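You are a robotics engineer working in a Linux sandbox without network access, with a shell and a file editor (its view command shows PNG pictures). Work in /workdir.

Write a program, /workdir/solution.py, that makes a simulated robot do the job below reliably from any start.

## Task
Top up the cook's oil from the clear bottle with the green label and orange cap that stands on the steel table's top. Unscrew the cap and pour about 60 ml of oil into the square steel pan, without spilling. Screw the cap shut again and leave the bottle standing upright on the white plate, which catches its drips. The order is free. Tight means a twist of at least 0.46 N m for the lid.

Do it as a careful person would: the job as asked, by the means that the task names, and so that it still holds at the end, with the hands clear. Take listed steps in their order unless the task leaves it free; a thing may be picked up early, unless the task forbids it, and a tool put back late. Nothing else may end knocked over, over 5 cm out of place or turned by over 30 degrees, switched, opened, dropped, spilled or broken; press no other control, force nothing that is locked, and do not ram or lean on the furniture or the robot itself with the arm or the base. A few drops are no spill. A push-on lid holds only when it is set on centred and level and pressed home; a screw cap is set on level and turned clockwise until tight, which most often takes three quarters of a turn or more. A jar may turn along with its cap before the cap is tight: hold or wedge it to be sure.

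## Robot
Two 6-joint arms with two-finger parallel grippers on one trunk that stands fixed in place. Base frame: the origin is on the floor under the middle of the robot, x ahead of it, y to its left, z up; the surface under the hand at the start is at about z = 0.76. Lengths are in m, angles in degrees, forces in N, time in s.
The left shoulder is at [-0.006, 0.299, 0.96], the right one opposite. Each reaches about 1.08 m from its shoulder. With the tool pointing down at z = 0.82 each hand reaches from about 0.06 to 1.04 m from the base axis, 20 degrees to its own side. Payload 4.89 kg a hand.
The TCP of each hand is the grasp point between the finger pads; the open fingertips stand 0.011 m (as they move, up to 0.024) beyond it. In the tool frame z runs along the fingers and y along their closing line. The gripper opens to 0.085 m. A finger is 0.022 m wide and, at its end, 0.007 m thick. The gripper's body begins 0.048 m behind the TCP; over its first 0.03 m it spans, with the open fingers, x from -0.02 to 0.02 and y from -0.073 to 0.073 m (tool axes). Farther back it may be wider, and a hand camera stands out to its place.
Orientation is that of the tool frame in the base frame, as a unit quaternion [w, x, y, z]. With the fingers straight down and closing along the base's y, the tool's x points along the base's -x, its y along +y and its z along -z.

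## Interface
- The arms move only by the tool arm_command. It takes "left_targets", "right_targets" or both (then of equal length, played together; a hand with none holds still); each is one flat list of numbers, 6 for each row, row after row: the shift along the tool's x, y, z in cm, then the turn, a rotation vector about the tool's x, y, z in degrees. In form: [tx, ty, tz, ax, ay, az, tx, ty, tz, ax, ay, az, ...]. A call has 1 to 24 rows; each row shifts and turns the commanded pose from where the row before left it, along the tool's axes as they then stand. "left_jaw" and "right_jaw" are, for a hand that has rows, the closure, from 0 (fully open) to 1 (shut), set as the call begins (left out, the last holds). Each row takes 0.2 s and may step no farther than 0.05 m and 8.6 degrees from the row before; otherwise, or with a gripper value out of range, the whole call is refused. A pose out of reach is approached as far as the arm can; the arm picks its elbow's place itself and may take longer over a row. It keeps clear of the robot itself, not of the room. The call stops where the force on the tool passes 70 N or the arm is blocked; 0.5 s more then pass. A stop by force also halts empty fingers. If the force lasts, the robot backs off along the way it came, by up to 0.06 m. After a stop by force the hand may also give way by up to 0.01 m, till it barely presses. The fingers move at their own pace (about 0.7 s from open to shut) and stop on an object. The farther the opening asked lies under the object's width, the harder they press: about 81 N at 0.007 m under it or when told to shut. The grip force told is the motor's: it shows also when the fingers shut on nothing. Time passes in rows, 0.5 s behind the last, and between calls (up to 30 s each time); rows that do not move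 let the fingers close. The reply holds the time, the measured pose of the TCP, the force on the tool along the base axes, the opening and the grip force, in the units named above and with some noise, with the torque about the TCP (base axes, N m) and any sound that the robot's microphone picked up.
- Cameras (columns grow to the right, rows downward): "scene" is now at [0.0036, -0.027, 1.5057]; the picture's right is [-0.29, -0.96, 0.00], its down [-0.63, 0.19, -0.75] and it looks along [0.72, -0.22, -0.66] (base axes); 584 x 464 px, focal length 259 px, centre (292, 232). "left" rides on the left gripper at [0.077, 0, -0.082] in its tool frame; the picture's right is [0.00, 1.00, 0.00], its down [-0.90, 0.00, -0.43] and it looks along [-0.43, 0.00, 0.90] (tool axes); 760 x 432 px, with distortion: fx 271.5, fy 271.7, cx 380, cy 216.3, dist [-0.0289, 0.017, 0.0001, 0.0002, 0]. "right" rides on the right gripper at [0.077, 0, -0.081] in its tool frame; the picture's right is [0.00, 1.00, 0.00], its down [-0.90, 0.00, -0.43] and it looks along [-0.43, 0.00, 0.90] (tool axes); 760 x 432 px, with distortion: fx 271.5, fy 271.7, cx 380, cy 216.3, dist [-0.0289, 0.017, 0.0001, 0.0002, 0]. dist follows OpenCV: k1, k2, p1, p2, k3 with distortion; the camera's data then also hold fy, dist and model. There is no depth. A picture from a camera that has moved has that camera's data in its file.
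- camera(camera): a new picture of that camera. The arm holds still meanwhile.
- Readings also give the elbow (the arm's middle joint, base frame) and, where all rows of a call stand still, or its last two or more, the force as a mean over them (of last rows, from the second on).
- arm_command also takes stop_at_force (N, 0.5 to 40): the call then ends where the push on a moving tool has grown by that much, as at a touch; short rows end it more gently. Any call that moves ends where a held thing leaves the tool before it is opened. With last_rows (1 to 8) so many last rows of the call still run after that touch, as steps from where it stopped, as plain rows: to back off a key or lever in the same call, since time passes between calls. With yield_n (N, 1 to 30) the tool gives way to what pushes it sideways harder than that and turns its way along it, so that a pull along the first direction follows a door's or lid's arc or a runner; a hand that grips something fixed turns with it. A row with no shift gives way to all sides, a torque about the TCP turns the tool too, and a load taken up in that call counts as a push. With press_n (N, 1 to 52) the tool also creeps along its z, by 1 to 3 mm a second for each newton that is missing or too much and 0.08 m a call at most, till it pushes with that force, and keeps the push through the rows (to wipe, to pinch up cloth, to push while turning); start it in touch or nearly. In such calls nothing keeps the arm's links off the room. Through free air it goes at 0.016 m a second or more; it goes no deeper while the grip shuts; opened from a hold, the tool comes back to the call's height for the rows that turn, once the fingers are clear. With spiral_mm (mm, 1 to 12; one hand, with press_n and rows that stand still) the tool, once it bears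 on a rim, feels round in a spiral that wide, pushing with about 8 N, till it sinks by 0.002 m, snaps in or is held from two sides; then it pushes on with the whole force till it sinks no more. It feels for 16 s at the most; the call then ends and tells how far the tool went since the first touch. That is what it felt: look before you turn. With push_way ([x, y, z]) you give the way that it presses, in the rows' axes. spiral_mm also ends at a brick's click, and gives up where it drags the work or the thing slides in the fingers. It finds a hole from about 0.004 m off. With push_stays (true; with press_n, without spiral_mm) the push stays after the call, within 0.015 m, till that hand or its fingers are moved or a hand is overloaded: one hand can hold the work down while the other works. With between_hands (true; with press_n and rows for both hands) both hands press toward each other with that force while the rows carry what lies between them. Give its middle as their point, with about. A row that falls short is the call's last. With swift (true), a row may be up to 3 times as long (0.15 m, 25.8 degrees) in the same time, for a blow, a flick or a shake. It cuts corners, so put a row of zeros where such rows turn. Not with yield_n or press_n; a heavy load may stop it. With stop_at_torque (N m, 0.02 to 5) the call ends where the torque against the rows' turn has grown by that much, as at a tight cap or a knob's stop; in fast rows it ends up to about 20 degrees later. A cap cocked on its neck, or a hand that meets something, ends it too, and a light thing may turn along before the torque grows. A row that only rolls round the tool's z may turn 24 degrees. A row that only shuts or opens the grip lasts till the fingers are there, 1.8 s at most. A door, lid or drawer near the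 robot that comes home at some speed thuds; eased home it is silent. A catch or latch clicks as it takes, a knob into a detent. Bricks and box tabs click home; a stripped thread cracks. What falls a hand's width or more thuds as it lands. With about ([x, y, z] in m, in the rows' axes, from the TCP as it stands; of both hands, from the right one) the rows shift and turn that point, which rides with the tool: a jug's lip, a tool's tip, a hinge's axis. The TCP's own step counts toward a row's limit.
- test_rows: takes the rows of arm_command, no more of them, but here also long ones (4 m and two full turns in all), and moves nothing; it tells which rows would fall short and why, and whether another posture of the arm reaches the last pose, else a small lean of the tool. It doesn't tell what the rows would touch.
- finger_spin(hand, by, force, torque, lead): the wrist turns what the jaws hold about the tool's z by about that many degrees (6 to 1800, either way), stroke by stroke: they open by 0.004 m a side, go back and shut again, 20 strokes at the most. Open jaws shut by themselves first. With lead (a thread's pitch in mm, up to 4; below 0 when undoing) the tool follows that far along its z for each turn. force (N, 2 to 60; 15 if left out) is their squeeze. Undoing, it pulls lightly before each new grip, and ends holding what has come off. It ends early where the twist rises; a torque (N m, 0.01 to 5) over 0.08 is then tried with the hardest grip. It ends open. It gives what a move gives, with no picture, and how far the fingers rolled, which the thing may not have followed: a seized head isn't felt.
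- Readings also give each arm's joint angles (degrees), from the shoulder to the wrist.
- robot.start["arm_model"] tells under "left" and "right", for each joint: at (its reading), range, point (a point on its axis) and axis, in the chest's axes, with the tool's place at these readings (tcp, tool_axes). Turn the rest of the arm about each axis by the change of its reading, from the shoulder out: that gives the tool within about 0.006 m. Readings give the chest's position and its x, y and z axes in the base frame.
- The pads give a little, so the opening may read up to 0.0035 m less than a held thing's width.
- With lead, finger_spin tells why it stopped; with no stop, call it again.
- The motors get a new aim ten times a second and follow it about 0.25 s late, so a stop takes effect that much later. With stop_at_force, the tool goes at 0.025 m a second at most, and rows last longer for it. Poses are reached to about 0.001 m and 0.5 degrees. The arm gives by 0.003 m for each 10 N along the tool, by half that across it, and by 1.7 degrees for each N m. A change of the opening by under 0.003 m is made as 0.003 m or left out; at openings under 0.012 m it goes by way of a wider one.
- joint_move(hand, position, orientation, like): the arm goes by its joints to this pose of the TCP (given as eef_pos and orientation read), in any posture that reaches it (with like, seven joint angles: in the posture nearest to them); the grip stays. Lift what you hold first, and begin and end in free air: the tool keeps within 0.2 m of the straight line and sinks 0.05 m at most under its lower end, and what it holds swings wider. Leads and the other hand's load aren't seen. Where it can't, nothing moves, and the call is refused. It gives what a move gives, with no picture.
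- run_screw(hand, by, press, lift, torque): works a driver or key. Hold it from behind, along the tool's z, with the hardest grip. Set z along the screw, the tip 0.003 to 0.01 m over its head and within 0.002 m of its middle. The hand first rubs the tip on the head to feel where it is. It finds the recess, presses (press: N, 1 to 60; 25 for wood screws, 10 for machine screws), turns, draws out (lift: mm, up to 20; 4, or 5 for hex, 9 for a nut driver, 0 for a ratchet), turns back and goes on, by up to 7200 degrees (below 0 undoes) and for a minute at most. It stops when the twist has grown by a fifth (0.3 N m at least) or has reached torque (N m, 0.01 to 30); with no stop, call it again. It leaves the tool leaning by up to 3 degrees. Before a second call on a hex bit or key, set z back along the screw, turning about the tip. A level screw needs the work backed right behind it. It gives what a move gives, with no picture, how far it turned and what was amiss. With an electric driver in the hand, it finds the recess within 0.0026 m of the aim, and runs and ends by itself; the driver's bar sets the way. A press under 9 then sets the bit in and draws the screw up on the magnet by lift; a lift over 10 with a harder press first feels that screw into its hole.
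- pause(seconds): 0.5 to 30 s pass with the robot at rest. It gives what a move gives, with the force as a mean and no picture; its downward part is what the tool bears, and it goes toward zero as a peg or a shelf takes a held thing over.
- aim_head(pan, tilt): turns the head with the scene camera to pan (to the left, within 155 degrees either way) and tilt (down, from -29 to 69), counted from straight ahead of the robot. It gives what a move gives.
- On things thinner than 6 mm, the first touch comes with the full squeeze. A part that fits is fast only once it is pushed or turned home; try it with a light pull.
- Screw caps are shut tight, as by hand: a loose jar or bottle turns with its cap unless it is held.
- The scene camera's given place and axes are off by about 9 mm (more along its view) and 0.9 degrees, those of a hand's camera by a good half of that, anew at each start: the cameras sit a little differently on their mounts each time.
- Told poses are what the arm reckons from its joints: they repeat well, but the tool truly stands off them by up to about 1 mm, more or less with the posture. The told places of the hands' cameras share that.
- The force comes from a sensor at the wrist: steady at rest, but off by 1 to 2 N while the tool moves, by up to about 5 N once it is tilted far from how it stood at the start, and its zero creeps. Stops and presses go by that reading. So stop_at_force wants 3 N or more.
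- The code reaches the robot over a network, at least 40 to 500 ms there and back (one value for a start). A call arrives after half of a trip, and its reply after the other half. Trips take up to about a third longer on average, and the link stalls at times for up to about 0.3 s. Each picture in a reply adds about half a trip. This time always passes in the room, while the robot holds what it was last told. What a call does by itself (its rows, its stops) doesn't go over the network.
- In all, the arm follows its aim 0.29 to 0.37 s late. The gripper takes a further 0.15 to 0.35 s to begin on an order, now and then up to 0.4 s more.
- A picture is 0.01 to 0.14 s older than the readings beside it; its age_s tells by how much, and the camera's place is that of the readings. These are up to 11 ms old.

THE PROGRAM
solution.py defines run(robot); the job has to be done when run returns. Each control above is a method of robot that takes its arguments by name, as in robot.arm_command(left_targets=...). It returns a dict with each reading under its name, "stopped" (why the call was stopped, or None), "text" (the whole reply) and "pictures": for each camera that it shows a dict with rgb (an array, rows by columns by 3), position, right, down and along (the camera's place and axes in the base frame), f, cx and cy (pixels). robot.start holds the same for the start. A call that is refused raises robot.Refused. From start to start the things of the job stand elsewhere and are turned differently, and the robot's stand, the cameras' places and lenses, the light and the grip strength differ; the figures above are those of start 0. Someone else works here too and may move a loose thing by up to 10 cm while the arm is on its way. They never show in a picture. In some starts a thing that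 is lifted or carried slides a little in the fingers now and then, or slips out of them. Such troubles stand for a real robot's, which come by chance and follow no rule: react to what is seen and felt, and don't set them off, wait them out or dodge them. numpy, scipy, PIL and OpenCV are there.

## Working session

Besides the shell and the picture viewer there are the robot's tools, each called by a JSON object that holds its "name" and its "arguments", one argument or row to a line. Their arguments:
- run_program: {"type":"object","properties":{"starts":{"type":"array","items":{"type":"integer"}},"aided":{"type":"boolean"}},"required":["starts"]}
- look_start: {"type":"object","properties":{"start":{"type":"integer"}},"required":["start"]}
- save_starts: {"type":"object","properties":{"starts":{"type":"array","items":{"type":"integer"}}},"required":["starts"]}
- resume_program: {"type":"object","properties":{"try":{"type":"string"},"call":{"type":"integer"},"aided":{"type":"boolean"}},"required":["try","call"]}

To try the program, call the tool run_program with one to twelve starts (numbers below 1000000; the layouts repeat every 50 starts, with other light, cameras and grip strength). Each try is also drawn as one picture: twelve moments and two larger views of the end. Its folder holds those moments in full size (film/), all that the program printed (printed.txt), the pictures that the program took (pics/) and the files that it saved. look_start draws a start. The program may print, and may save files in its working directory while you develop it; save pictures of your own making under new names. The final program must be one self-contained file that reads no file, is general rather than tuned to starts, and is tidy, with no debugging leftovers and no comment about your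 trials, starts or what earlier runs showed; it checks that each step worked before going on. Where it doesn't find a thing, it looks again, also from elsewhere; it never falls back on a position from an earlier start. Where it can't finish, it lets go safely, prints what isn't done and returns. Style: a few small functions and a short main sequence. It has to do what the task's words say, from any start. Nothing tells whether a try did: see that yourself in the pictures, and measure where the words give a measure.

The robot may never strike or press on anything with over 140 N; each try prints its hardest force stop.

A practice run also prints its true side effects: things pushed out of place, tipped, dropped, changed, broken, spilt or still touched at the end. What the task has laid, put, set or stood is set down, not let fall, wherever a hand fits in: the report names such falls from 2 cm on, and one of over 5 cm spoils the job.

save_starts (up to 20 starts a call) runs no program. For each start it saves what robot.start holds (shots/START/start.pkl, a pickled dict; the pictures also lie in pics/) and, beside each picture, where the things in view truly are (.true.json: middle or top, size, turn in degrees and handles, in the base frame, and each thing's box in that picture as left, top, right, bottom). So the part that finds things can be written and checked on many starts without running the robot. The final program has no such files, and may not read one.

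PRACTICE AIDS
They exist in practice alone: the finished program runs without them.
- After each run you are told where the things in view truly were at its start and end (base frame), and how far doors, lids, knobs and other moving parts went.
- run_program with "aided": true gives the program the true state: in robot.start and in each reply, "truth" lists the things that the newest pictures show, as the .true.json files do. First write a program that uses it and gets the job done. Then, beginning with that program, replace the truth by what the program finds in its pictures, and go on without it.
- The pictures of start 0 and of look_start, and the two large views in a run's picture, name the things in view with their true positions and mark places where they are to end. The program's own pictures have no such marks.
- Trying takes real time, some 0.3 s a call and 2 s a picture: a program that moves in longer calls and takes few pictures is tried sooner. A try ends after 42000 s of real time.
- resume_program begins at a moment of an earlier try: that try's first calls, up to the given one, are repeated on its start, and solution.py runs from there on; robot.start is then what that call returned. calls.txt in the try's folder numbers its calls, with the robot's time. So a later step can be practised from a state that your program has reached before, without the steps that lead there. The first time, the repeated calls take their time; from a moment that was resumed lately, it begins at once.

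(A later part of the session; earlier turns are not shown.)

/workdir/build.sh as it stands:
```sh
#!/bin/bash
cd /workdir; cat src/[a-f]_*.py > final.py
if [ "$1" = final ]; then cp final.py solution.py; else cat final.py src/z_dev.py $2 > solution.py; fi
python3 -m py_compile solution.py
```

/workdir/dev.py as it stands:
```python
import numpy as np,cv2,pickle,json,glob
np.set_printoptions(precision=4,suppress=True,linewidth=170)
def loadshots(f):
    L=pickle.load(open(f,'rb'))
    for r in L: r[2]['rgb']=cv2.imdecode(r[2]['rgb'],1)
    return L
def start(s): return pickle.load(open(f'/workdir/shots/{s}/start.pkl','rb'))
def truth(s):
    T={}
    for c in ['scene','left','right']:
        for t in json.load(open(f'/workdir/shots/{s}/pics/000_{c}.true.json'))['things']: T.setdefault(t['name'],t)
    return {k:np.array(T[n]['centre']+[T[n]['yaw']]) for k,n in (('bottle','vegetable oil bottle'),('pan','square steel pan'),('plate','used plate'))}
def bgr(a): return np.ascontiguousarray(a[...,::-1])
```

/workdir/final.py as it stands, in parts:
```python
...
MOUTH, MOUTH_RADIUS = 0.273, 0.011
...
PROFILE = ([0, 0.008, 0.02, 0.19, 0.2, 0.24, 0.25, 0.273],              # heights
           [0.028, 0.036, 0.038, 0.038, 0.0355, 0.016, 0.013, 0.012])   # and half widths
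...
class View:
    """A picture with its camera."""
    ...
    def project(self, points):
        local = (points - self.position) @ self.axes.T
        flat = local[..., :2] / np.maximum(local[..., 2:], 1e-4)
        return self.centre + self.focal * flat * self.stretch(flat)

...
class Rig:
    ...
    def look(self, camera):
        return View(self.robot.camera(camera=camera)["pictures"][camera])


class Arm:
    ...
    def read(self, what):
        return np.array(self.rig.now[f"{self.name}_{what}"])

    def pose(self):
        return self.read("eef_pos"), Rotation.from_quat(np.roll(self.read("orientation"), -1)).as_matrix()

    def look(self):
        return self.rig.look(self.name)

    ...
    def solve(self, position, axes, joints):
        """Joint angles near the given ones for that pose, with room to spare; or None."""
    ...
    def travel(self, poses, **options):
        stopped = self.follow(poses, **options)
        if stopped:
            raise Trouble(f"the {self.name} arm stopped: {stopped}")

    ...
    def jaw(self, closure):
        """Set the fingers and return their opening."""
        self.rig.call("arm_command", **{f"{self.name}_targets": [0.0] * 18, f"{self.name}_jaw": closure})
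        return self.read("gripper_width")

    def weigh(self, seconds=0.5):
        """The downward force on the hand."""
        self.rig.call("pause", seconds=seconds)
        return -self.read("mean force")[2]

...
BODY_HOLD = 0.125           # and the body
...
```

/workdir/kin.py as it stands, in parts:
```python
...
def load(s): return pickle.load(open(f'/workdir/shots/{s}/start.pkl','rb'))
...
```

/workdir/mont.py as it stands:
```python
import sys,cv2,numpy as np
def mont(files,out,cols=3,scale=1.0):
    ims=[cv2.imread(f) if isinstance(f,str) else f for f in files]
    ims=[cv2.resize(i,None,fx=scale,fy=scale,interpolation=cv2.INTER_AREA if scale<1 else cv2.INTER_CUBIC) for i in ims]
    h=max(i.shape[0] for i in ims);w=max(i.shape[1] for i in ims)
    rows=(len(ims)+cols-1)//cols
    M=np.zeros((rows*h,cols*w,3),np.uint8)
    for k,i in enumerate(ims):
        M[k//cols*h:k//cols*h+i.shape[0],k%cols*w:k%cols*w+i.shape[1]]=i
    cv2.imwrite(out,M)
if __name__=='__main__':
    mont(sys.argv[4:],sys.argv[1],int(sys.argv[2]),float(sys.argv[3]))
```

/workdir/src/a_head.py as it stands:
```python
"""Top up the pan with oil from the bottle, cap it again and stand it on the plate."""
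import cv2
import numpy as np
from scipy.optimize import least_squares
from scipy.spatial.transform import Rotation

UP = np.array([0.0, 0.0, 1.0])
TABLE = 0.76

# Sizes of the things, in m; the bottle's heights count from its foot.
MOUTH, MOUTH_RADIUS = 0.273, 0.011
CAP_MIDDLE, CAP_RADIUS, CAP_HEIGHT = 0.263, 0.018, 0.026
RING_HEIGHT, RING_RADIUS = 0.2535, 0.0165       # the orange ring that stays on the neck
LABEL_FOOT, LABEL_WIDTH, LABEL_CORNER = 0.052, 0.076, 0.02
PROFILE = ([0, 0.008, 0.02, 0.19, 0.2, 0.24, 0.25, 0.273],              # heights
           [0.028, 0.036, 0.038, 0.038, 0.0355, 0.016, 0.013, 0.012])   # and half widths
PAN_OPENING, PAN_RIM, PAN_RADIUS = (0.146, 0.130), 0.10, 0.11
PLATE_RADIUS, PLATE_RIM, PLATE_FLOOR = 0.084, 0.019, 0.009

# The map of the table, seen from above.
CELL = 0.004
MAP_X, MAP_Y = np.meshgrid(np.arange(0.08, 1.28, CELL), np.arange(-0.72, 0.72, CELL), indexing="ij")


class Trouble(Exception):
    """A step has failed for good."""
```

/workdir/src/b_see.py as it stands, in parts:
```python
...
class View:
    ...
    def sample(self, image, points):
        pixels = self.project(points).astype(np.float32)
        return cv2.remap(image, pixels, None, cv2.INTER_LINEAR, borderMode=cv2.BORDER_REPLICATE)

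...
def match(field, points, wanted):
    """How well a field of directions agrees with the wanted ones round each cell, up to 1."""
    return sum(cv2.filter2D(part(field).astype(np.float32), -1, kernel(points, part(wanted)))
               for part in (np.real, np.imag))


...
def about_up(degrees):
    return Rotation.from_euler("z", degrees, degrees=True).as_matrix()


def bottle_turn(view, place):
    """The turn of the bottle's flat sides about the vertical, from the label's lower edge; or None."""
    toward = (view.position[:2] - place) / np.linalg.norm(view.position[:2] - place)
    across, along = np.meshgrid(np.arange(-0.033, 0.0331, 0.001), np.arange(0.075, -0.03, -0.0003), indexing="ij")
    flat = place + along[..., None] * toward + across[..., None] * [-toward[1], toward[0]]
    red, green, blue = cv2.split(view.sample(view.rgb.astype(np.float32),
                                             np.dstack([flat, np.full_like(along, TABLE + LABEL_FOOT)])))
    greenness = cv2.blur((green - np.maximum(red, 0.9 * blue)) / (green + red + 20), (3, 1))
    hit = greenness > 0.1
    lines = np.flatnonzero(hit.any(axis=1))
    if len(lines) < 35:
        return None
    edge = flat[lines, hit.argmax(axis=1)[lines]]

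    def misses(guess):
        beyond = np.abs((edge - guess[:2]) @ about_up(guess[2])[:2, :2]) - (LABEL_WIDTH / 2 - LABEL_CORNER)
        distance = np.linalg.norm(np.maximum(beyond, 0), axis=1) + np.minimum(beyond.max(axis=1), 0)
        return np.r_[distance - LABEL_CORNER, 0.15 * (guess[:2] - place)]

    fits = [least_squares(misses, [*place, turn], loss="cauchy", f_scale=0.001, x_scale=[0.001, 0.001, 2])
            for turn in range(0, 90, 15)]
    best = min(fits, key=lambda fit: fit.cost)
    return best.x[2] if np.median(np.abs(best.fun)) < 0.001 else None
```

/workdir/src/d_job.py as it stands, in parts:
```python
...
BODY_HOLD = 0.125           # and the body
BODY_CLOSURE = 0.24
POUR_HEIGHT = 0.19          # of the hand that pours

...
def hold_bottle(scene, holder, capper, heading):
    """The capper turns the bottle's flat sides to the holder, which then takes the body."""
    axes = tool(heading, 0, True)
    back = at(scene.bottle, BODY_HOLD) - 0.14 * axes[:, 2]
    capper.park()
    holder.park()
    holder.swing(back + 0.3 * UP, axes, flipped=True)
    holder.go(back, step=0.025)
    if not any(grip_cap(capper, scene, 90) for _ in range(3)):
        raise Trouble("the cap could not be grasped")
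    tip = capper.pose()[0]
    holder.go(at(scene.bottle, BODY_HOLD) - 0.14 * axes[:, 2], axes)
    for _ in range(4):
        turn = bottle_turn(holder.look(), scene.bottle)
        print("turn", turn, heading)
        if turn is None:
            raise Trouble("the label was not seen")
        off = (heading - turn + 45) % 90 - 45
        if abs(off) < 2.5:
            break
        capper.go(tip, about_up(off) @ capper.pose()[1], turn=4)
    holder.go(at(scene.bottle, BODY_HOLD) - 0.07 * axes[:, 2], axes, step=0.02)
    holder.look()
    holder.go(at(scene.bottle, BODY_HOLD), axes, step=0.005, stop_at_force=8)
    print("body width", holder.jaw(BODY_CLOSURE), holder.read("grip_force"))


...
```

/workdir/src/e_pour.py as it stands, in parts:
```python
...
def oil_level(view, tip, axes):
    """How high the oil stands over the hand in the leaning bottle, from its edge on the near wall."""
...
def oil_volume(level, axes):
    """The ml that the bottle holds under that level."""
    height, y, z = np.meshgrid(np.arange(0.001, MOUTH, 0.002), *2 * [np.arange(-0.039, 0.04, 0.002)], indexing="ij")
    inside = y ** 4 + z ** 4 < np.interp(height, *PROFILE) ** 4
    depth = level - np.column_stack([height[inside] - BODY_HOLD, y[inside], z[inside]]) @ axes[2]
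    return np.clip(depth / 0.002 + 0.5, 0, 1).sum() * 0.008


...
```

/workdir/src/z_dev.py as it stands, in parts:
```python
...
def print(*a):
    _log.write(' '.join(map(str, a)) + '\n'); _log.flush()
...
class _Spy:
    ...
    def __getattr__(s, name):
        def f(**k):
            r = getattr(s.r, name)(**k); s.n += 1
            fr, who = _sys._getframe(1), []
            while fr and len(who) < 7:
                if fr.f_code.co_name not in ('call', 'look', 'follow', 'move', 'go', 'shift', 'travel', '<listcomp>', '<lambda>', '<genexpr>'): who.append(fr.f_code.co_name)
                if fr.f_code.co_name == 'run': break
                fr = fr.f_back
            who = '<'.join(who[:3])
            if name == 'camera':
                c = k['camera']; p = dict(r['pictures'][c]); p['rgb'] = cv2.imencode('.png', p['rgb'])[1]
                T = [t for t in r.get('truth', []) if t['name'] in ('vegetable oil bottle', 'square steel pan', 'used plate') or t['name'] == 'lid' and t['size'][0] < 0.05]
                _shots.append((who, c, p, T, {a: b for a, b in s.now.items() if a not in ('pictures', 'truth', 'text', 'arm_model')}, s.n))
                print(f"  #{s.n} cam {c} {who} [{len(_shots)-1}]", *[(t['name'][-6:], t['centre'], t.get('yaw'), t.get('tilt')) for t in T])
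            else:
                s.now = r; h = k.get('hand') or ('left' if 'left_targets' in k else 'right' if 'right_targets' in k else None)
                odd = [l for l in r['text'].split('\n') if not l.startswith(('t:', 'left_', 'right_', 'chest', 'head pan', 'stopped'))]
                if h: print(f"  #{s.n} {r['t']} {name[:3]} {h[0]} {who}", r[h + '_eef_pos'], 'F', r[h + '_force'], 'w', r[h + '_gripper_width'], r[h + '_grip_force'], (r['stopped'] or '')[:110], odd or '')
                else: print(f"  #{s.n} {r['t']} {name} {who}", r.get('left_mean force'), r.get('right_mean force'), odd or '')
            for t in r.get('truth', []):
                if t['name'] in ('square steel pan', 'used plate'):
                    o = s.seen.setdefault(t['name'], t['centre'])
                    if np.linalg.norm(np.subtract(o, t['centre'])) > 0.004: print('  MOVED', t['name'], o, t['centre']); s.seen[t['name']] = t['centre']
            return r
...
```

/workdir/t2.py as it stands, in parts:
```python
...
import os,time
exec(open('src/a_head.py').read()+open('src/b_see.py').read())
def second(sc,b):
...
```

View /workdir/v/m.png

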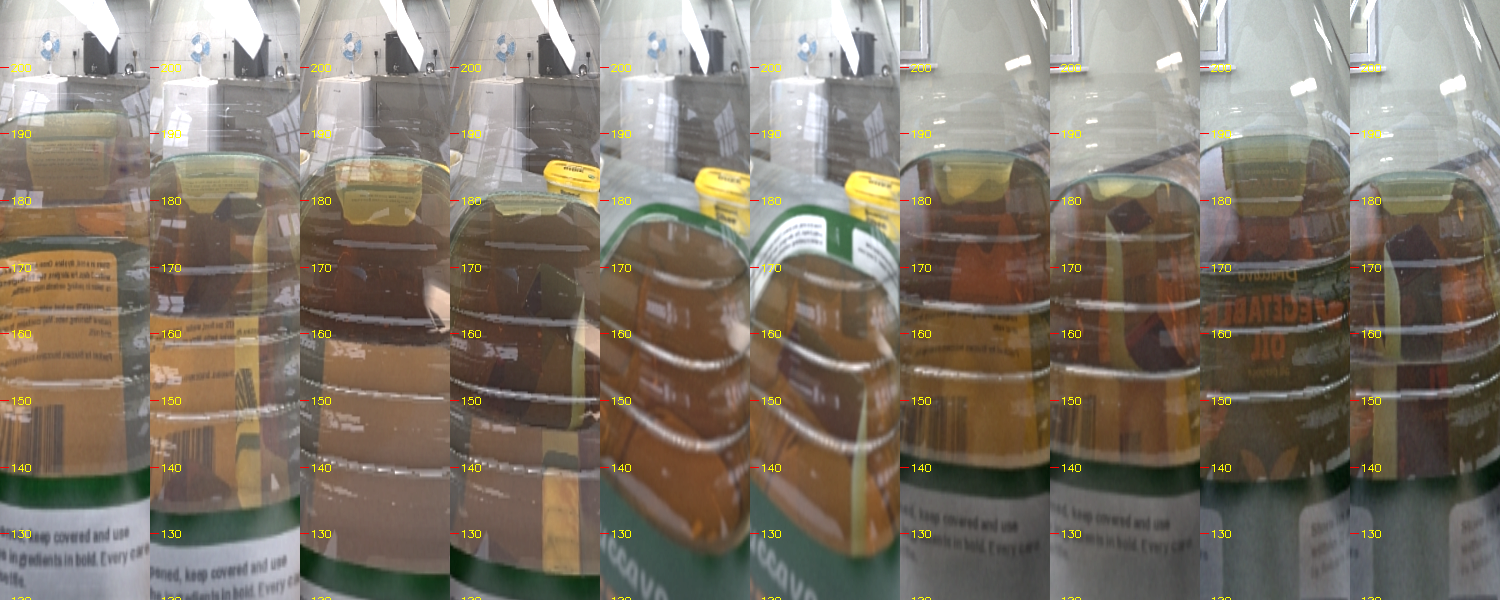

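```bash
cd /workdir; cat > t12.py <<'E'
import sys
from dev import *
from mont import mont
exec(open('final.py').read())
N=3.2
height, y, z = np.meshgrid(np.arange(0.001, MOUTH, 0.002), *2 * [np.arange(-0.039, 0.04, 0.002)], indexing="ij")
inside = np.abs(y) ** N + np.abs(z) ** N < np.interp(height, *PROFILE) ** N
PT=np.column_stack([height[inside] - BODY_HOLD, y[inside], z[inside]])
def lev(V,ax): return np.sort(PT@ax[2]+np.random.uniform(-.001,.001,len(PT)))[int(V/0.008)]
a=np.linspace(0,2*np.pi,720); rr=1/(np.abs(np.cos(a))**N+np.abs(np.sin(a))**N)**(1/N)
S=np.arange(0,0.273,0.0005)[:,None]; W=np.interp(S,*PROFILE)
SURF=np.stack([S-BODY_HOLD+0*a,W*rr*np.cos(a),W*rr*np.sin(a)],-1).reshape(-1,3)
s=int(sys.argv[1]); V0=float(sys.argv[2]); dV=float(sys.argv[3]); off=np.array(eval(sys.argv[4]))/1000
L=loadshots(f'data/r10/{s}.pkl'); h='left' if s in (5,8) else 'right'
I=[i for i,x in enumerate(L) if x[0].startswith('pour') and x[1]==h]
ims=[]
for i,V in ((I[1],V0),(I[1]+1,V0),(I[1]+2,V0),(I[1]+3,V0),(I[2],V0-dV),(I[2]-2,V0-dV),(I[2]-3,V0-dV),(I[2]-1,V0-dV)):
    x=L[i]; v=View(x[2]); tip=np.array(x[4][h+'_eef_pos']); ax=Rotation.from_quat(np.roll(x[4][h+'_orientation'],-1)).as_matrix()
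    P=SURF[np.abs(SURF@ax[2]-lev(V,ax))<0.00025]
    im=np.clip(bgr(v.rgb)*1.4,0,255).astype(np.uint8)
    for p in v.project(tip+(P[::5]+off)@ax.T): cv2.circle(im,tuple(int(round(c)) for c in p),0,(255,0,255),-1)
    P=SURF[np.abs(SURF[:,0]-0.01)<0.00025]
    for p in v.project(tip+(P[::8]+off)@ax.T): cv2.circle(im,tuple(int(round(c)) for c in p),0,(0,255,255),-1)
    ims.append(im[:,210:550])
mont(ims,'v/m.png',4,1.15)
E
python3 t12.py 8 880 83 "(0,0,2)"
```

```text
(no output)
```

View /workdir/v/m.png

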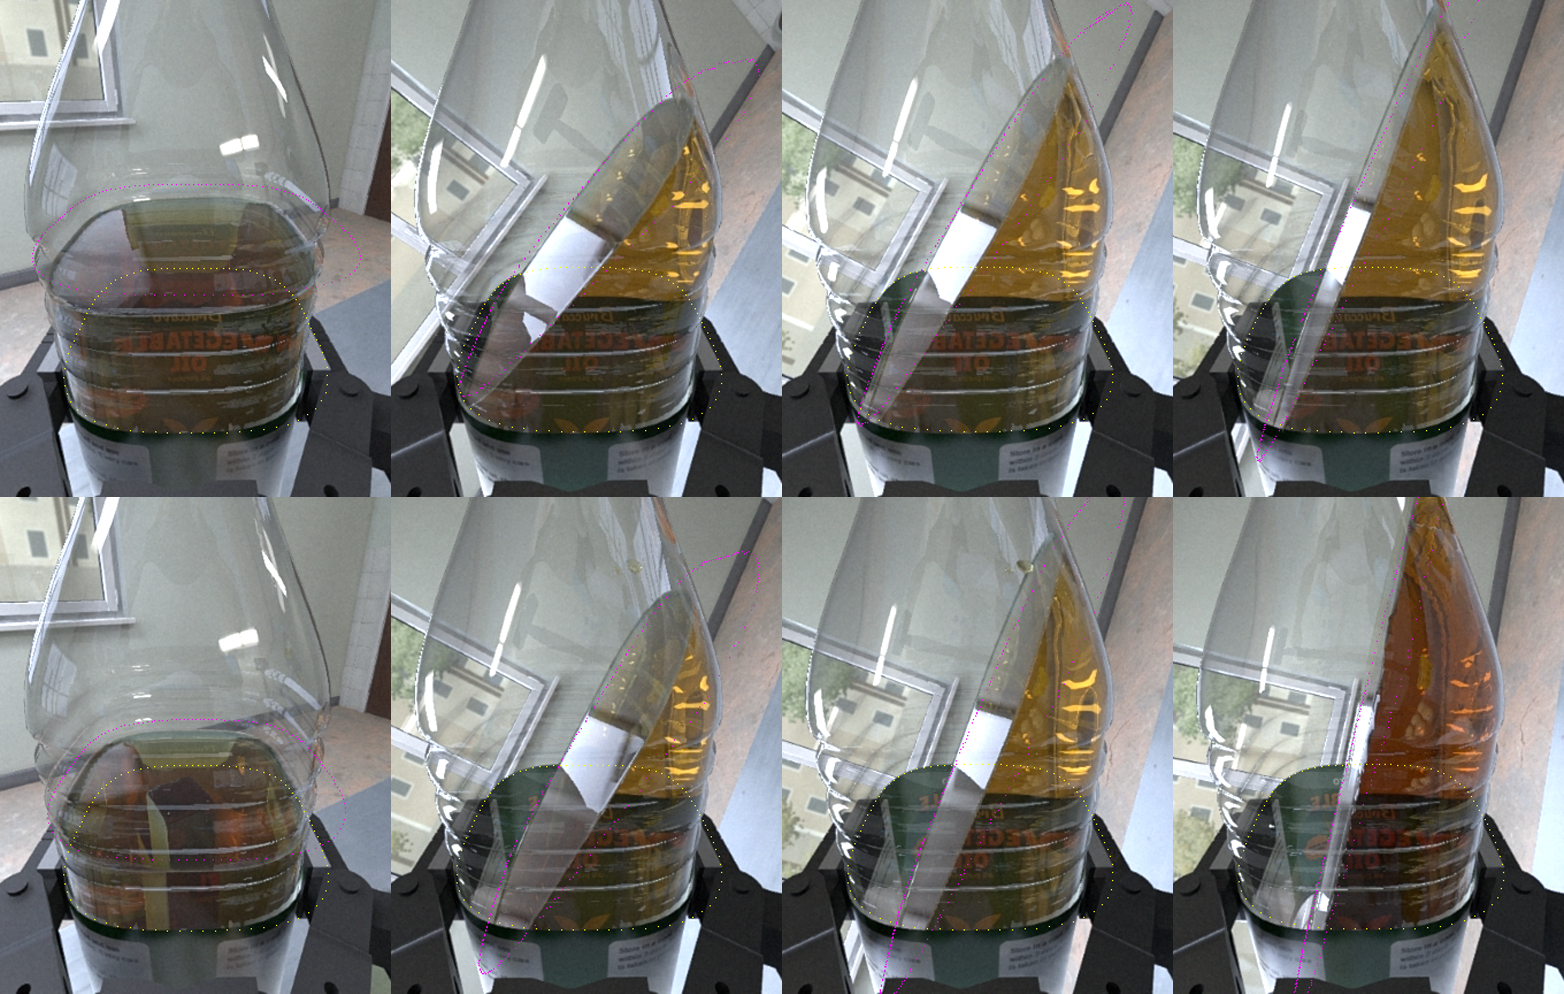

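```bash
cd /workdir; grep -E 'cam right (pour|gauge)' data/r10/0.txt | sed -E 's/\(.el pan.*//' | cut -c1-100 | awk '{print $1,$6,$7,$8,$9,$10,$11,$12}' | tr '\n' '|'; python3 - <<'E'
p='src/b_see.py'; s=open(p).read()
a=s.index('def bottle_turn')
s=s[:a]+'''def bottle_turn(view, place):
    """The turn of the bottle's flat sides about the vertical, from the label's lower edge; or None."""
    toward = (view.position[:2] - place) / np.linalg.norm(view.position[:2] - place)
    across, along = np.meshgrid(np.arange(-0.033, 0.0331, 0.001), np.arange(0.08, -0.02, -0.0002), indexing="ij")
    flat = place + along[..., None] * toward + across[..., None] * [-toward[1], toward[0]]
    points = np.dstack([flat, np.full_like(along, TABLE + LABEL_FOOT)])
    red, green, blue = cv2.split(view.sample(view.rgb.astype(np.float32), points))
    greenness = cv2.blur((green - np.maximum(red, 0.75 * blue)) / (green + red + 20), (3, 1))
    hit = greenness > max(0.4 * np.median(greenness.max(axis=1)), 0.03)
    edge = flat[np.arange(len(flat)), hit.argmax(axis=1)][hit.any(axis=1)]
    if len(edge) < 35:
        return None
    hull = cv2.convexHull(1000 * np.vstack([edge, edge - 0.1 * toward]).astype(np.float32))
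    edge = edge[[cv2.pointPolygonTest(hull, (1000 * point).tolist(), True) < 1.2 for point in edge]]

    def misses(guess):
        local = (edge - guess[:2]) @ about_up(guess[2])[:2, :2]
        return np.r_[np.linalg.norm(local, SQUARENESS, axis=1) - HALF_WIDTH, 0.15 * (guess[:2] - place)]

    fits = [least_squares(misses, [*place, turn], loss="cauchy", f_scale=0.001, x_scale=[0.001, 0.001, 2])
            for turn in range(0, 90, 15)]
    best = min(fits, key=lambda fit: fit.cost)
    return best.x[2] if len(edge) > 20 and np.median(np.abs(best.fun)) < 0.001 else None
'''
open(p,'w').write(s)
p='src/a_head.py'; s=open(p).read()
s=s.replace("LABEL_FOOT, LABEL_WIDTH, LABEL_CORNER = 0.052, 0.076, 0.02","HALF_WIDTH, SQUARENESS = 0.038, 3.2             # the body's section is a superellipse\nLABEL_FOOT, LABEL_TOP = 0.055, 0.135")
open(p,'w').write(s)
p='src/d_job.py'; s=open(p).read()
s=s.replace("BODY_CLOSURE = 0.24\n","")
s=s.replace('''    print("body width", holder.jaw(BODY_CLOSURE), holder.read("grip_force"))
''','''    grip_body(holder)


def grip_body(holder):
    """Close on the thin bottle by steps, only as hard as it needs."""
    for closure in (0.12, 0.16, 0.2, 0.24):
        width = holder.jaw(closure)
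        print("body", closure, width, holder.read("grip_force"))
        if holder.read("grip_force") > 24:
            return
''')
open(p,'w').write(s)
p='src/e_pour.py'; s=open(p).read()
s=s.replace("holder.jaw(BODY_CLOSURE)","grip_body(holder)")
open(p,'w').write(s)
p='src/z_dev.py'; s=open(p).read()
s=s.replace("'chest', 'head pan'","'left joints allow', 'right joints allow', 'chest', 'head pan'")
open(p,'w').write(s)
E
cat > x_flow.py <<'E'
def dev_pan(pan, spot, holder): return spot[:2]
def meter(holder, pose):
    rec = []
    def T(): return np.degrees(np.arccos(holder.pose()[1][2, 0]))
    def note(k, v=0): rec.append((k, holder.rig.now['t'], T(), v, len(_shots) - 1))
    def gauge():
        level = oil_level(holder.look(), *holder.pose()); note('level', level); return level
    def go(t, **k): note('from'); holder.go(*pose(t), **k); note('to', t)
    holder.travel([pose(45), pose(50)], step=0.01, turn=4)
    for t in (50, 58, 66, 66):
        go(t, turn=3); holder.weigh(1.5); level = gauge()
    volume = oil_volume(level, holder.pose()[1])
    tilt = 77.5 + (900 - volume) / 50
    for step, hold in ((0, 8), (1, 8), (1, 8), (1, 20), (0, 20), (1.5, 20), (2.5, 4), (0, 4), (0, 12), (0.7, 12)):
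        tilt += step
        go(tilt - 6, turn=3); go(tilt, turn=2)
        for k in range(hold):
            note('force', holder.weigh())
            if k in (0, 2, 5, 11, 19): gauge()
        go(66, turn=4); holder.weigh(1.5); gauge()
    _pk.dump(rec, open('rec.pkl', 'wb'))
    holder.travel([pose(45), pose(0)], step=0.01, turn=4)
    raise Trouble('done')
E
./build.sh dev x_flow.py
```

```text
#65 ('bottle', [0.608, -0.129, 0.897], 46.0, 0) |#68 ('bottle', [0.708, -0.303, 0.963], 31.0, 1) |#71 ('bottle', [0.67, -0.239, 0.955], 32.0, 50) |#74 ('bottle', [0.675, -0.248, 0.955], 32.0, 58) |#77 ('bottle', [0.679, -0.254, 0.954], 31.0, 66) |#80 ('bottle', [0.682, -0.259, 0.953], 31.0, 74) |#83 ('bottle', [0.682, -0.26, 0.952], 31.0, 77) |#87 ('bottle', [0.683, -0.26, 0.952], 31.0, 78) |#91 ('bottle', [0.684, -0.26, 0.952], 31.0, 79) |#95 ('bottle', [0.683, -0.26, 0.951], 31.0, 79) |#99 ('bottle', [0.683, -0.261, 0.952], 31.0, 80) |#103 ('bottle', [0.683, -0.26, 0.952], 31.0, 81) |#106 ('bottle', [0.683, -0.26, 0.952], 31.0, 81) |#109 ('bottle', [0.683, -0.26, 0.952], 31.0, 81) |#113 ('bottle', [0.681, -0.257, 0.953], 31.0, 69) |#116 ('bottle', [0.677, -0.25, 0.955], 32.0, 61) |#119 ('bottle', [0.682, -0.26, 0.952], 31.0, 77) |#121 ('bottle', [0.708, -0.303, 0.96], 33.0, 1) |#125 ('bottle', [0.608, -0.13, 0.897], 49.0, 1) |#129 ('bottle', [0.609, -0.128, 0.897], 49.0, 0) |
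```

{"name": "run_program", "arguments": {
  "starts": [5,10,3],
  "aided": true
}}

```text
start 5: the program ran to its end; ended at 358 s after 285 calls; force stops 0; side effects: spilled 204 ml or g; oil bottle is still touched; oil bottle/cap is still touched; something was spilt; picture: runs/011_start5/film.png
truly, at the start (base frame, m): vegetable oil bottle middle [0.456, -0.199, 0.896], turned -32.0 degrees; square steel pan middle [0.71, -0.276, 0.81], turned 56.0 degrees; used plate middle [0.831, 0.243, 0.77], turned 19.0 degrees; lid middle [0.456, -0.199, 1.027], turned -32.0 degrees; small white bowl middle [0.54, -0.369, 0.791], turned 90.0 degrees; eggshell chip middle [0.57, -0.284, 0.762], turned 90.0 degrees
truly, at the end (base frame, m): vegetable oil bottle middle [0.819, 0.158, 0.963], turned -29.0 degrees; square steel pan middle [0.71, -0.276, 0.81], turned 56.0 degrees; used plate middle [0.831, 0.243, 0.77], turned 19.0 degrees; lid middle [0.548, -0.308, 1.168], turned 131.0 degrees; steel tongs middle [0.655, 0.276, 0.775], turned 87.0 degrees; dough ball middle [0.529, 0.145, 0.781]; dough ball middle [0.526, 0.23, 0.781]; dough ball middle [0.524, 0.316, 0.781]; dough crumb middle [0.859, -0.164, 0.761], turned 90.0 degrees; dough crumb middle [0.88, -0.165, 0.761], turned 90.0 degrees; dough tray middle [0.485, 0.23, 0.769], turned 92.0 degrees; oil brush middle [0.8, 0.495, 0.766], turned 102.0 degrees; small white bowl middle [0.54, -0.369, 0.791], turned 90.0 degrees; steel oil dish middle [0.66, 0.49, 0.784], turned 90.0 degrees; dough ball middle [0.445, 0.141, 0.781]; dough ball middle [0.442, 0.226, 0.781]
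FAILED our_pose(holder, pan, heading, tilt))
    ~~~~~^^^^^^^^^^^^^^^^^^^^^^^^^^^^^^^^^^^^^^^^^^^^^^^^^^^^^^^^^^^^
  File "solution.py", line 830, in meter
    raise Trouble('done')
<run_path>.Trouble: done

start 10: the program ran to its end; ended at 479 s after 281 calls; force stops 0; side effects: spilled 255 ml or g; oil bottle is still touched; oil bottle/cap is still touched; something was spilt; picture: runs/011_start10/film.png
truly, at the start (base frame, m): vegetable oil bottle middle [1.014, -0.178, 0.896], turned -28.0 degrees; square steel pan middle [0.89, 0.076, 0.81], turned -124.0 degrees; used plate middle [0.778, -0.332, 0.77], turned 63.0 degrees; egg middle [0.554, 0.162, 0.856], turned 1.0 degrees; egg middle [0.574, 0.143, 0.82], turned -7.0 degrees; egg middle [0.583, 0.22, 0.84], turned -20.0 degrees; egg middle [0.549, 0.188, 0.817], turned 36.0 degrees; egg middle [0.549, 0.24, 0.823], turned -55.0 degrees; egg middle [0.612, 0.194, 0.82], turned 135.0 degrees; egg middle [0.572, 0.283, 0.826], turned 90.0 degrees; egg middle [0.602, 0.131, 0.785], turned -166.0 degrees; egg middle [0.615, 0.259, 0.82], turned -18.0 degrees; egg middle [0.56, 0.219, 0.785], turned -13.0 degrees; steel basin middle [0.654, 0.211, 0.822], turned -90.0 degrees; egg middle [0.629, 0.172, 0.785], turned 149.0 degrees; egg middle [0.649, 0.131, 0.785], turned 173.0 degrees
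truly, at the end (base frame, m): vegetable oil bottle middle [0.751, -0.254, 0.963], turned -60.0 degrees; square steel pan middle [0.89, 0.076, 0.81], turned -124.0 degrees; used plate middle [0.778, -0.332, 0.77], turned 63.0 degrees; lid middle [0.728, 0.133, 1.168], turned -175.0 degrees; dough crumb middle [0.72, -0.035, 0.761], turned -90.0 degrees; steel tongs middle [0.945, -0.476, 0.775], turned -93.0 degrees; egg middle [0.554, 0.162, 0.856], turned 1.0 degrees; dough ball middle [1.071, -0.345, 0.781]; egg middle [0.583, 0.22, 0.84], turned -20.0 degrees; egg middle [0.612, 0.194, 0.82], turned 135.0 degrees; steel basin middle [0.654, 0.211, 0.822], turned -90.0 degrees; egg middle [0.661, 0.279, 0.822], turned 93.0 degrees; egg middle [0.66, 0.32, 0.838], turned -32.0 degrees; egg middle [0.728, 0.16, 0.785], turned 119.0 degrees; egg middle [0.615, 0.259, 0.82], turned -18.0 degrees; egg middle [0.691, 0.119, 0.785], turned 87.0 degrees
FAILED our_pose(holder, pan, heading, tilt))
    ~~~~~^^^^^^^^^^^^^^^^^^^^^^^^^^^^^^^^^^^^^^^^^^^^^^^^^^^^^^^^^^^^
  File "solution.py", line 830, in meter
    raise Trouble('done')
<run_path>.Trouble: done

start 3: the program ran to its end; ended at 393 s after 283 calls; force stops 0; side effects: spilled 285 ml or g; oil bottle is still touched; oil bottle/cap is still touched; something was spilt; picture: runs/011_start3/film.png
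truly, at the start (base frame, m): vegetable oil bottle middle [0.92, 0.09, 0.896], turned -29.0 degrees; square steel pan middle [0.69, 0.176, 0.81], turned -124.0 degrees; used plate middle [0.589, -0.17, 0.77], turned -97.0 degrees; egg middle [0.354, 0.262, 0.856], turned 1.0 degrees; egg middle [0.383, 0.321, 0.84], turned -20.0 degrees; egg middle [0.374, 0.243, 0.82], turned -7.0 degrees; egg middle [0.412, 0.294, 0.82], turned 135.0 degrees
truly, at the end (base frame, m): vegetable oil bottle middle [0.59, -0.161, 0.961], turned -59.0 degrees; square steel pan middle [0.69, 0.176, 0.81], turned -124.0 degrees; used plate middle [0.589, -0.17, 0.77], turned -97.0 degrees; lid middle [0.526, 0.234, 1.168], turned 151.0 degrees; dough crumb middle [0.52, 0.065, 0.761], turned -90.0 degrees; steel tongs middle [0.745, -0.376, 0.775], turned -93.0 degrees; dough ball middle [0.871, -0.245, 0.781]; egg middle [0.354, 0.262, 0.856], turned 1.0 degrees; dough ball middle [0.873, -0.33, 0.781]; egg middle [0.383, 0.321, 0.84], turned -20.0 degrees; egg middle [0.412, 0.294, 0.82], turned 135.0 degrees; steel basin middle [0.454, 0.311, 0.822], turned -90.0 degrees; egg middle [0.374, 0.243, 0.82], turned -7.0 degrees; egg middle [0.461, 0.379, 0.822], turned 93.0 degrees; egg middle [0.46, 0.42, 0.838], turned -32.0 degrees; egg middle [0.415, 0.359, 0.82], turned -18.0 degrees
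FAILED our_pose(holder, pan, heading, tilt))
    ~~~~~^^^^^^^^^^^^^^^^^^^^^^^^^^^^^^^^^^^^^^^^^^^^^^^^^^^^^^^^^^^^
  File "solution.py", line 830, in meter
    raise Trouble('done')
<run_path>.Trouble: done
```

```bash
cd /workdir; mkdir -p data/r11; for s in 5 10 3; do cp runs/011_start$s/shots.pkl data/r11/$s.pkl; cp runs/011_start$s/rec.pkl data/r11/rec$s.pkl; cp runs/011_start$s/log.txt data/r11/$s.txt; grep -E '^(body|turn)' data/r11/$s.txt | cut -c1-30| tr '\n' '|'; echo; done; python3 -c "import matplotlib; print(matplotlib.__version__)"; cat > t13.py <<'E'
import pickle,numpy as np
import matplotlib; matplotlib.use('Agg'); import matplotlib.pyplot as plt
f,A=plt.subplots(3,1,figsize=(15,11))
for a,s in zip(A,(5,10,3)):
    R=pickle.load(open(f'data/r11/rec{s}.pkl','rb'))
    seg=[];t0=0
    for k,t,th,v,_ in R:
        if k=='to':
            if seg: S=np.array(seg); a.plot(S[:,0],(S[0,1]-S[:,1])/0.009,'.-'); a.text(S[0,0],-12,f'{T:.2f}')
            seg=[];T=th
        if k=='force': seg.append((t,v))
        if k=='level' and th>72: a.plot(t,v*1000*5,'k+')
        if k=='level' and th<72: a.plot(t,v*1000*5,'ro'); a.text(t,v*5000+3,f'{v*1000:.1f}\n{th:.1f}',fontsize=7)
    a.grid()
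plt.tight_layout(); plt.savefig('v/m.png',dpi=100)
E
python3 t13.py
```

```text
turn 59.56372922860863 -45|turn 46.48990426129256 -45|body 0.12 0.0764 7.3|body 0.16 0.0736 19.0|body 0.2 0.072 27.6|
turn 77.11714515934759 45|turn 43.79165947733667 45|body 0.12 0.0764 7.8|body 0.16 0.0735 16.0|body 0.2 0.072 26.9|
turn 41.47622224852653 60|turn 57.476070111888525 60|turn -30.024900774825593 60|body 0.12 0.0752 9.8|body 0.16 0.0733 14.2|body 0.2 0.0712 28.2|Traceback (most recent call last):
  File "<string>", line 1, in <module>
    import matplotlib; print(matplotlib.__version__)
    ^^^^^^^^^^^^^^^^^
ModuleNotFoundError: No module named 'matplotlib'
Traceback (most recent call last):
  File "/workdir/t13.py", line 2, in <module>
    import matplotlib; matplotlib.use('Agg'); import matplotlib.pyplot as plt
    ^^^^^^^^^^^^^^^^^
ModuleNotFoundError: No module named 'matplotlib'
```

View /workdir/v/m.png

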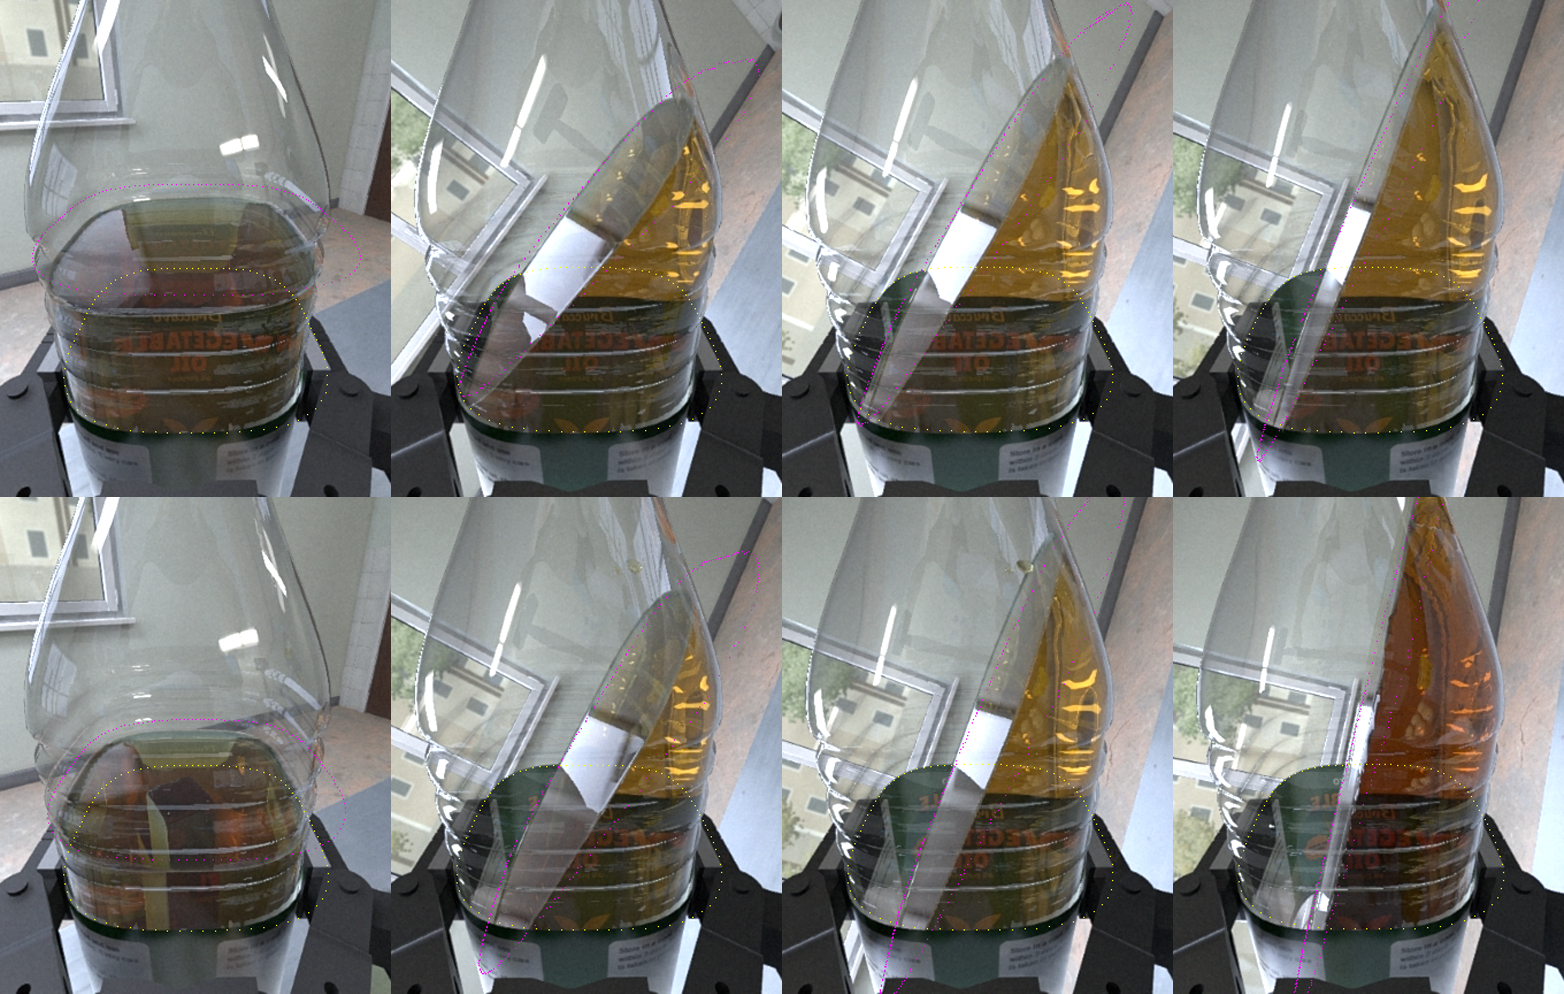

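```bash
cd /workdir; cat > t13.py <<'E'
import pickle,numpy as np
for s in (5,10,3):
    R=pickle.load(open(f'data/r11/rec{s}.pkl','rb')); print('==',s)
    seg=[];lv=[]
    for k,t,th,v,_ in R:
        if k=='to' and th>72 : T=th; t0=t; seg=[]; lv=[]
        if k=='force': seg.append((t-t0,v))
        if k=='level' and th>72: lv.append(round(v*1000,1))
        if k=='level' and th<72:
            if seg:
                S=np.array(seg); print(f'{T:.2f} t0={S[0,0]:.1f} dt={S[-1,0]:.1f}',*np.round((S[0,1]-S[1:,1])/0.009).astype(int),'| lv',*lv,'|',f'{v*1000:.1f}@{th:.1f}')
            else: print(f'{v*1000:.1f}@{th:.1f}',end=' ')
E
python3 t13.py
```

```text
== 5
25.5@50.0 22.4@57.9 19.1@66.1 18.7@66.2 78.11 t0=1.0 dt=8.8 0 0 0 3 2 4 2 | lv 13.7 13.7 13.7 | 17.6@66.2
79.03 t0=1.1 dt=8.9 0 3 1 0 1 1 4 | lv 13.7 13.8 13.8 | 14.2@66.0
79.90 t0=1.1 dt=8.9 3 6 4 6 6 6 8 | lv 13.6 13.6 13.6 | 16.8@66.0
81.26 t0=1.0 dt=21.7 0 0 1 2 1 2 3 3 4 2 4 3 6 7 8 7 8 11 14 | lv 13.7 13.5 13.6 13.0 12.9 | 15.9@66.0
81.24 t0=1.0 dt=21.7 1 -1 0 -2 -3 -4 -3 -3 -3 0 -1 -2 0 -1 0 3 3 6 2 | lv 12.3 12.3 12.3 12.3 12.2 | 16.1@66.0
82.49 t0=1.0 dt=21.7 9 10 17 20 26 30 32 33 32 32 33 36 34 37 34 38 37 38 38 | lv 12.0 11.4 11.2 10.9 10.0 | 13.7@66.3
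85.09 t0=1.0 dt=4.6 20 30 43 | lv 8.4 7.2 | 7.8@65.7
85.08 t0=1.1 dt=4.5 9 13 13 | lv 5.6 5.3 | 5.7@65.9
85.22 t0=1.1 dt=13.1 1 4 4 7 8 10 11 10 12 16 17 | lv 4.2 4.1 4.1 3.9 | 3.8@65.9
85.85 t0=1.0 dt=13.3 6 12 13 11 12 14 16 14 17 17 20 | lv 3.5 3.4 3.2 2.5 | 2.2@66.0
== 10
25.1@49.9 21.0@58.3 17.1@65.9 16.6@66.1 78.65 t0=1.5 dt=14.2 2 2 1 -1 0 0 -2 | lv 10.5 10.5 10.5 | 16.6@66.2
79.34 t0=1.4 dt=14.0 -3 -8 -6 -3 -4 -4 -6 | lv 10.6 10.6 10.6 | 16.9@66.2
80.41 t0=1.5 dt=14.2 0 2 1 -1 1 3 3 | lv 10.1 10.2 10.1 | 16.3@66.5
81.70 t0=1.4 dt=32.9 3 11 17 16 17 20 22 24 26 28 31 29 29 31 34 38 37 40 41 | lv 9.7 8.9 8.7 8.0 7.8 | 11.0@66.2
81.48 t0=1.5 dt=32.8 -1 1 -1 -1 -1 2 -1 -2 -4 -1 -2 -1 1 0 -1 -2 -3 -6 -2 | lv 8.1 8.1 8.0 8.0 8.0 | 12.6@66.2
83.04 t0=1.4 dt=32.8 11 14 21 22 23 28 26 30 30 30 32 38 38 36 36 39 43 44 44 | lv 6.8 6.0 5.6 5.3 5.0 | 9.2@65.6
85.74 t0=1.5 dt=7.4 27 38 50 | lv 2.9 1.5 | 2.9@65.8
85.80 t0=1.4 dt=7.3 8 11 17 | lv 0.3 -0.0 | 1.5@65.6
85.78 t0=1.6 dt=20.0 2 8 8 9 11 14 14 17 12 10 10 | lv -0.4 -1.1 -1.3 -1.4 | 0.4@65.6
86.15 t0=1.5 dt=20.5 3 4 7 9 12 13 17 19 20 20 22 | lv -1.4 -1.6 -2.2 -2.3 | -0.9@66.0
== 3
31.2@50.0 -0.8@57.8 -0.5@66.3 -0.5@66.3 82.74 t0=1.3 dt=10.6 2 -1 -4 -3 -8 -6 -4 | lv 1.5 1.5 1.5 | -0.7@66.3
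83.52 t0=1.2 dt=10.8 2 -2 0 0 0 3 2 | lv 2.0 2.1 2.1 | -0.6@65.8
84.58 t0=1.3 dt=10.6 0 7 7 6 11 14 13 | lv 1.7 1.3 1.2 | -1.9@66.0
85.93 t0=1.3 dt=25.3 14 18 28 29 38 41 42 40 43 44 44 44 44 48 54 47 51 56 58 | lv 0.4 -0.6 -1.1 -2.1 -3.0 | -7.3@66.2
85.27 t0=1.2 dt=25.5 6 3 3 6 2 4 4 6 1 1 2 1 1 -3 -3 -7 -6 -9 -3 | lv -2.6 -2.6 -2.7 -2.6 -2.6 | -7.7@66.2
87.08 t0=1.2 dt=25.7 6 13 16 9 16 21 23 24 28 29 32 33 37 39 50 52 51 53 56 | lv -3.0 -3.4 -4.3 -5.2 -5.4 | 14.9@65.9
89.63 t0=1.2 dt=5.5 23 32 39 | lv -6.4 -8.2 | 13.5@65.8
89.70 t0=1.1 dt=5.4 9 9 13 | lv -9.8 -10.5 | 12.4@65.9
89.53 t0=1.3 dt=15.5 -3 0 0 -1 3 -1 -2 -3 -3 1 0 | lv -11.1 -11.1 -11.3 -12.0 | 12.1@65.9
90.39 t0=1.2 dt=15.5 4 4 8 18 12 17 21 22 27 27 23 | lv -12.5 -12.7 -13.0 -13.0 | 17.7@66.0
```

```bash
cd /workdir; cat > flowfit.py <<'E'
import pickle,re,numpy as np
from scipy.optimize import least_squares
np.set_printoptions(precision=3,suppress=True,linewidth=170)
def load11(s):
    R=pickle.load(open(f'data/r11/rec{s}.pkl','rb')); K=[];F=[];g=0;prev=50
    for k,t,th,v,_ in R:
        if k=='to':
            rows=int(abs(th-prev)/(2 if th>prev and abs(th-prev)<7.5 and th>77 else 3 if th>prev else 4))+1
            K+=[(t-0.17-0.2*rows,prev),(t-0.17,th)]; prev=th; g+=1
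        if k=='force': F.append((t-0.35,v/0.00903,g))
    return np.array(K),np.array(F)
def load10(s):
    h=0 if s in (5,8) else 1; K=[];F=[];g=0;prev=50;pend=None
    for l in open(f'data/r10/{s}.txt'):
        m=re.match(r'  #\d+ ([\d.]+) arm . meter',l)
        if m: pend=float(m[1]); g+=1
        m=re.match(r'  #\d+ ([\d.]+) pause weigh<meter\S* (\[.*?\]) (\[.*?\])',l)
        if m: F.append((float(m[1])-0.35,-eval(m[2+h])[2]/0.00903,g))
        m=re.match(r'gauge tilt ([\d.]+)',l)
        if m and pend:
            th=float(m[1])
            if th<prev-8: pend=last+1.1
            rows=int(abs(th-prev)/(3 if th>prev+1.6 else 8))+1; K+=[(pend-0.17-0.2*rows,prev),(pend-0.17,th)]; prev=th; pend=None
        m=re.match(r'  #\d+ ([\d.]+) pause',l)
        if m and not pend: last=float(m[1])+0.2
    return np.array(K),np.array(F)
D=[(*load11(s),v) for s,v in ((5,204),(10,255),(3,285))]+[(*load10(s),v) for s,v in ((0,66),(1,68),(3,73),(5,56),(8,83))]
def sim(K,th0,c,k,p,c2=0):
    T=np.arange(K[0,0],K[-1,0]+1,0.1); TH=np.interp(T,K[:,0],K[:,1]); out=np.zeros(len(T)); P=0
    G=c*(TH-th0)+c2*((TH-84)**2-(th0-84)**2)
    for i,g in enumerate(G):
        E=g-P
        if E>0: P+=0.1*k*(E/50)**p
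        out[i]=P
    return T,out
def fres(K,F,T,P):
    m=np.interp(F[:,0],T,P)+F[:,1]; r=[]
    for g in np.unique(F[:,2]):
        i=np.flatnonzero(F[:,2]==g)
        if len(i)<2: continue
        t=F[i,0]-F[i[0],0]; C=1.3**2*np.minimum.outer(t,t)+1.6**2*np.eye(len(t)); Dm=np.diff(np.eye(len(t)),axis=0)
        r+=list(np.linalg.solve(np.linalg.cholesky(Dm@C@Dm.T),Dm@m[i]))
    return np.array(r)
if __name__=='__main__':
    def res(x):
        r=[]
        for (K,F,v),th0 in zip(D,x[4:]):
            T,P=sim(K,th0,*x[:4]); r+=list(fres(K,F,T,P))+[(P[-1]-v)/1.5]
        return r
    f=least_squares(res,[44,8,2,0,81,80.5,84,80,80,84,81.5,80],loss='soft_l1',f_scale=2); print(f.x,np.std(f.fun),len(f.fun))
    print('sd',np.sqrt(np.diag(np.linalg.inv(f.jac.T@f.jac))))
    for (K,F,v),th0 in zip(D,f.x[4:]):
        g=least_squares(lambda t:fres(K,F,*sim(K,t[0],*f.x[:4])),[th0],loss='soft_l1',f_scale=2); print(v,sim(K,g.x[0],*f.x[:4])[1][-1].round(1),np.std(g.fun).round(2),(44/np.sqrt(g.jac.T@g.jac)).round(1))
E
python3 flowfit.py
```

```text
[46.934  0.526  3.743 -0.291 80.303 79.786 82.863 78.414 79.121 82.424 79.479 78.576] 1.0398692378846102 383
sd [1.588 0.724 0.883 0.282 0.374 0.36  0.42  0.393 0.391 0.405 0.389 0.392]
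204 214.2 0.8 [[9.4]]
255 250.2 0.79 [[9.1]]
285 285.2 1.24 [[9.9]]
66 56.3 1.11 [[14.1]]
68 83.1 1.6 [[11.3]]
73 48.7 1.18 [[9.1]]
56 29.2 1.13 [[9.2]]
83 65.7 1.02 [[9.4]]/workdir/flowfit.py:33: RuntimeWarning: overflow encountered in scalar power
  if E>0: P+=0.1*k*(E/50)**p
/workdir/flowfit.py:42: RuntimeWarning: invalid value encountered in matmul
  r+=list(np.linalg.solve(np.linalg.cholesky(Dm@C@Dm.T),Dm@m[i]))
```

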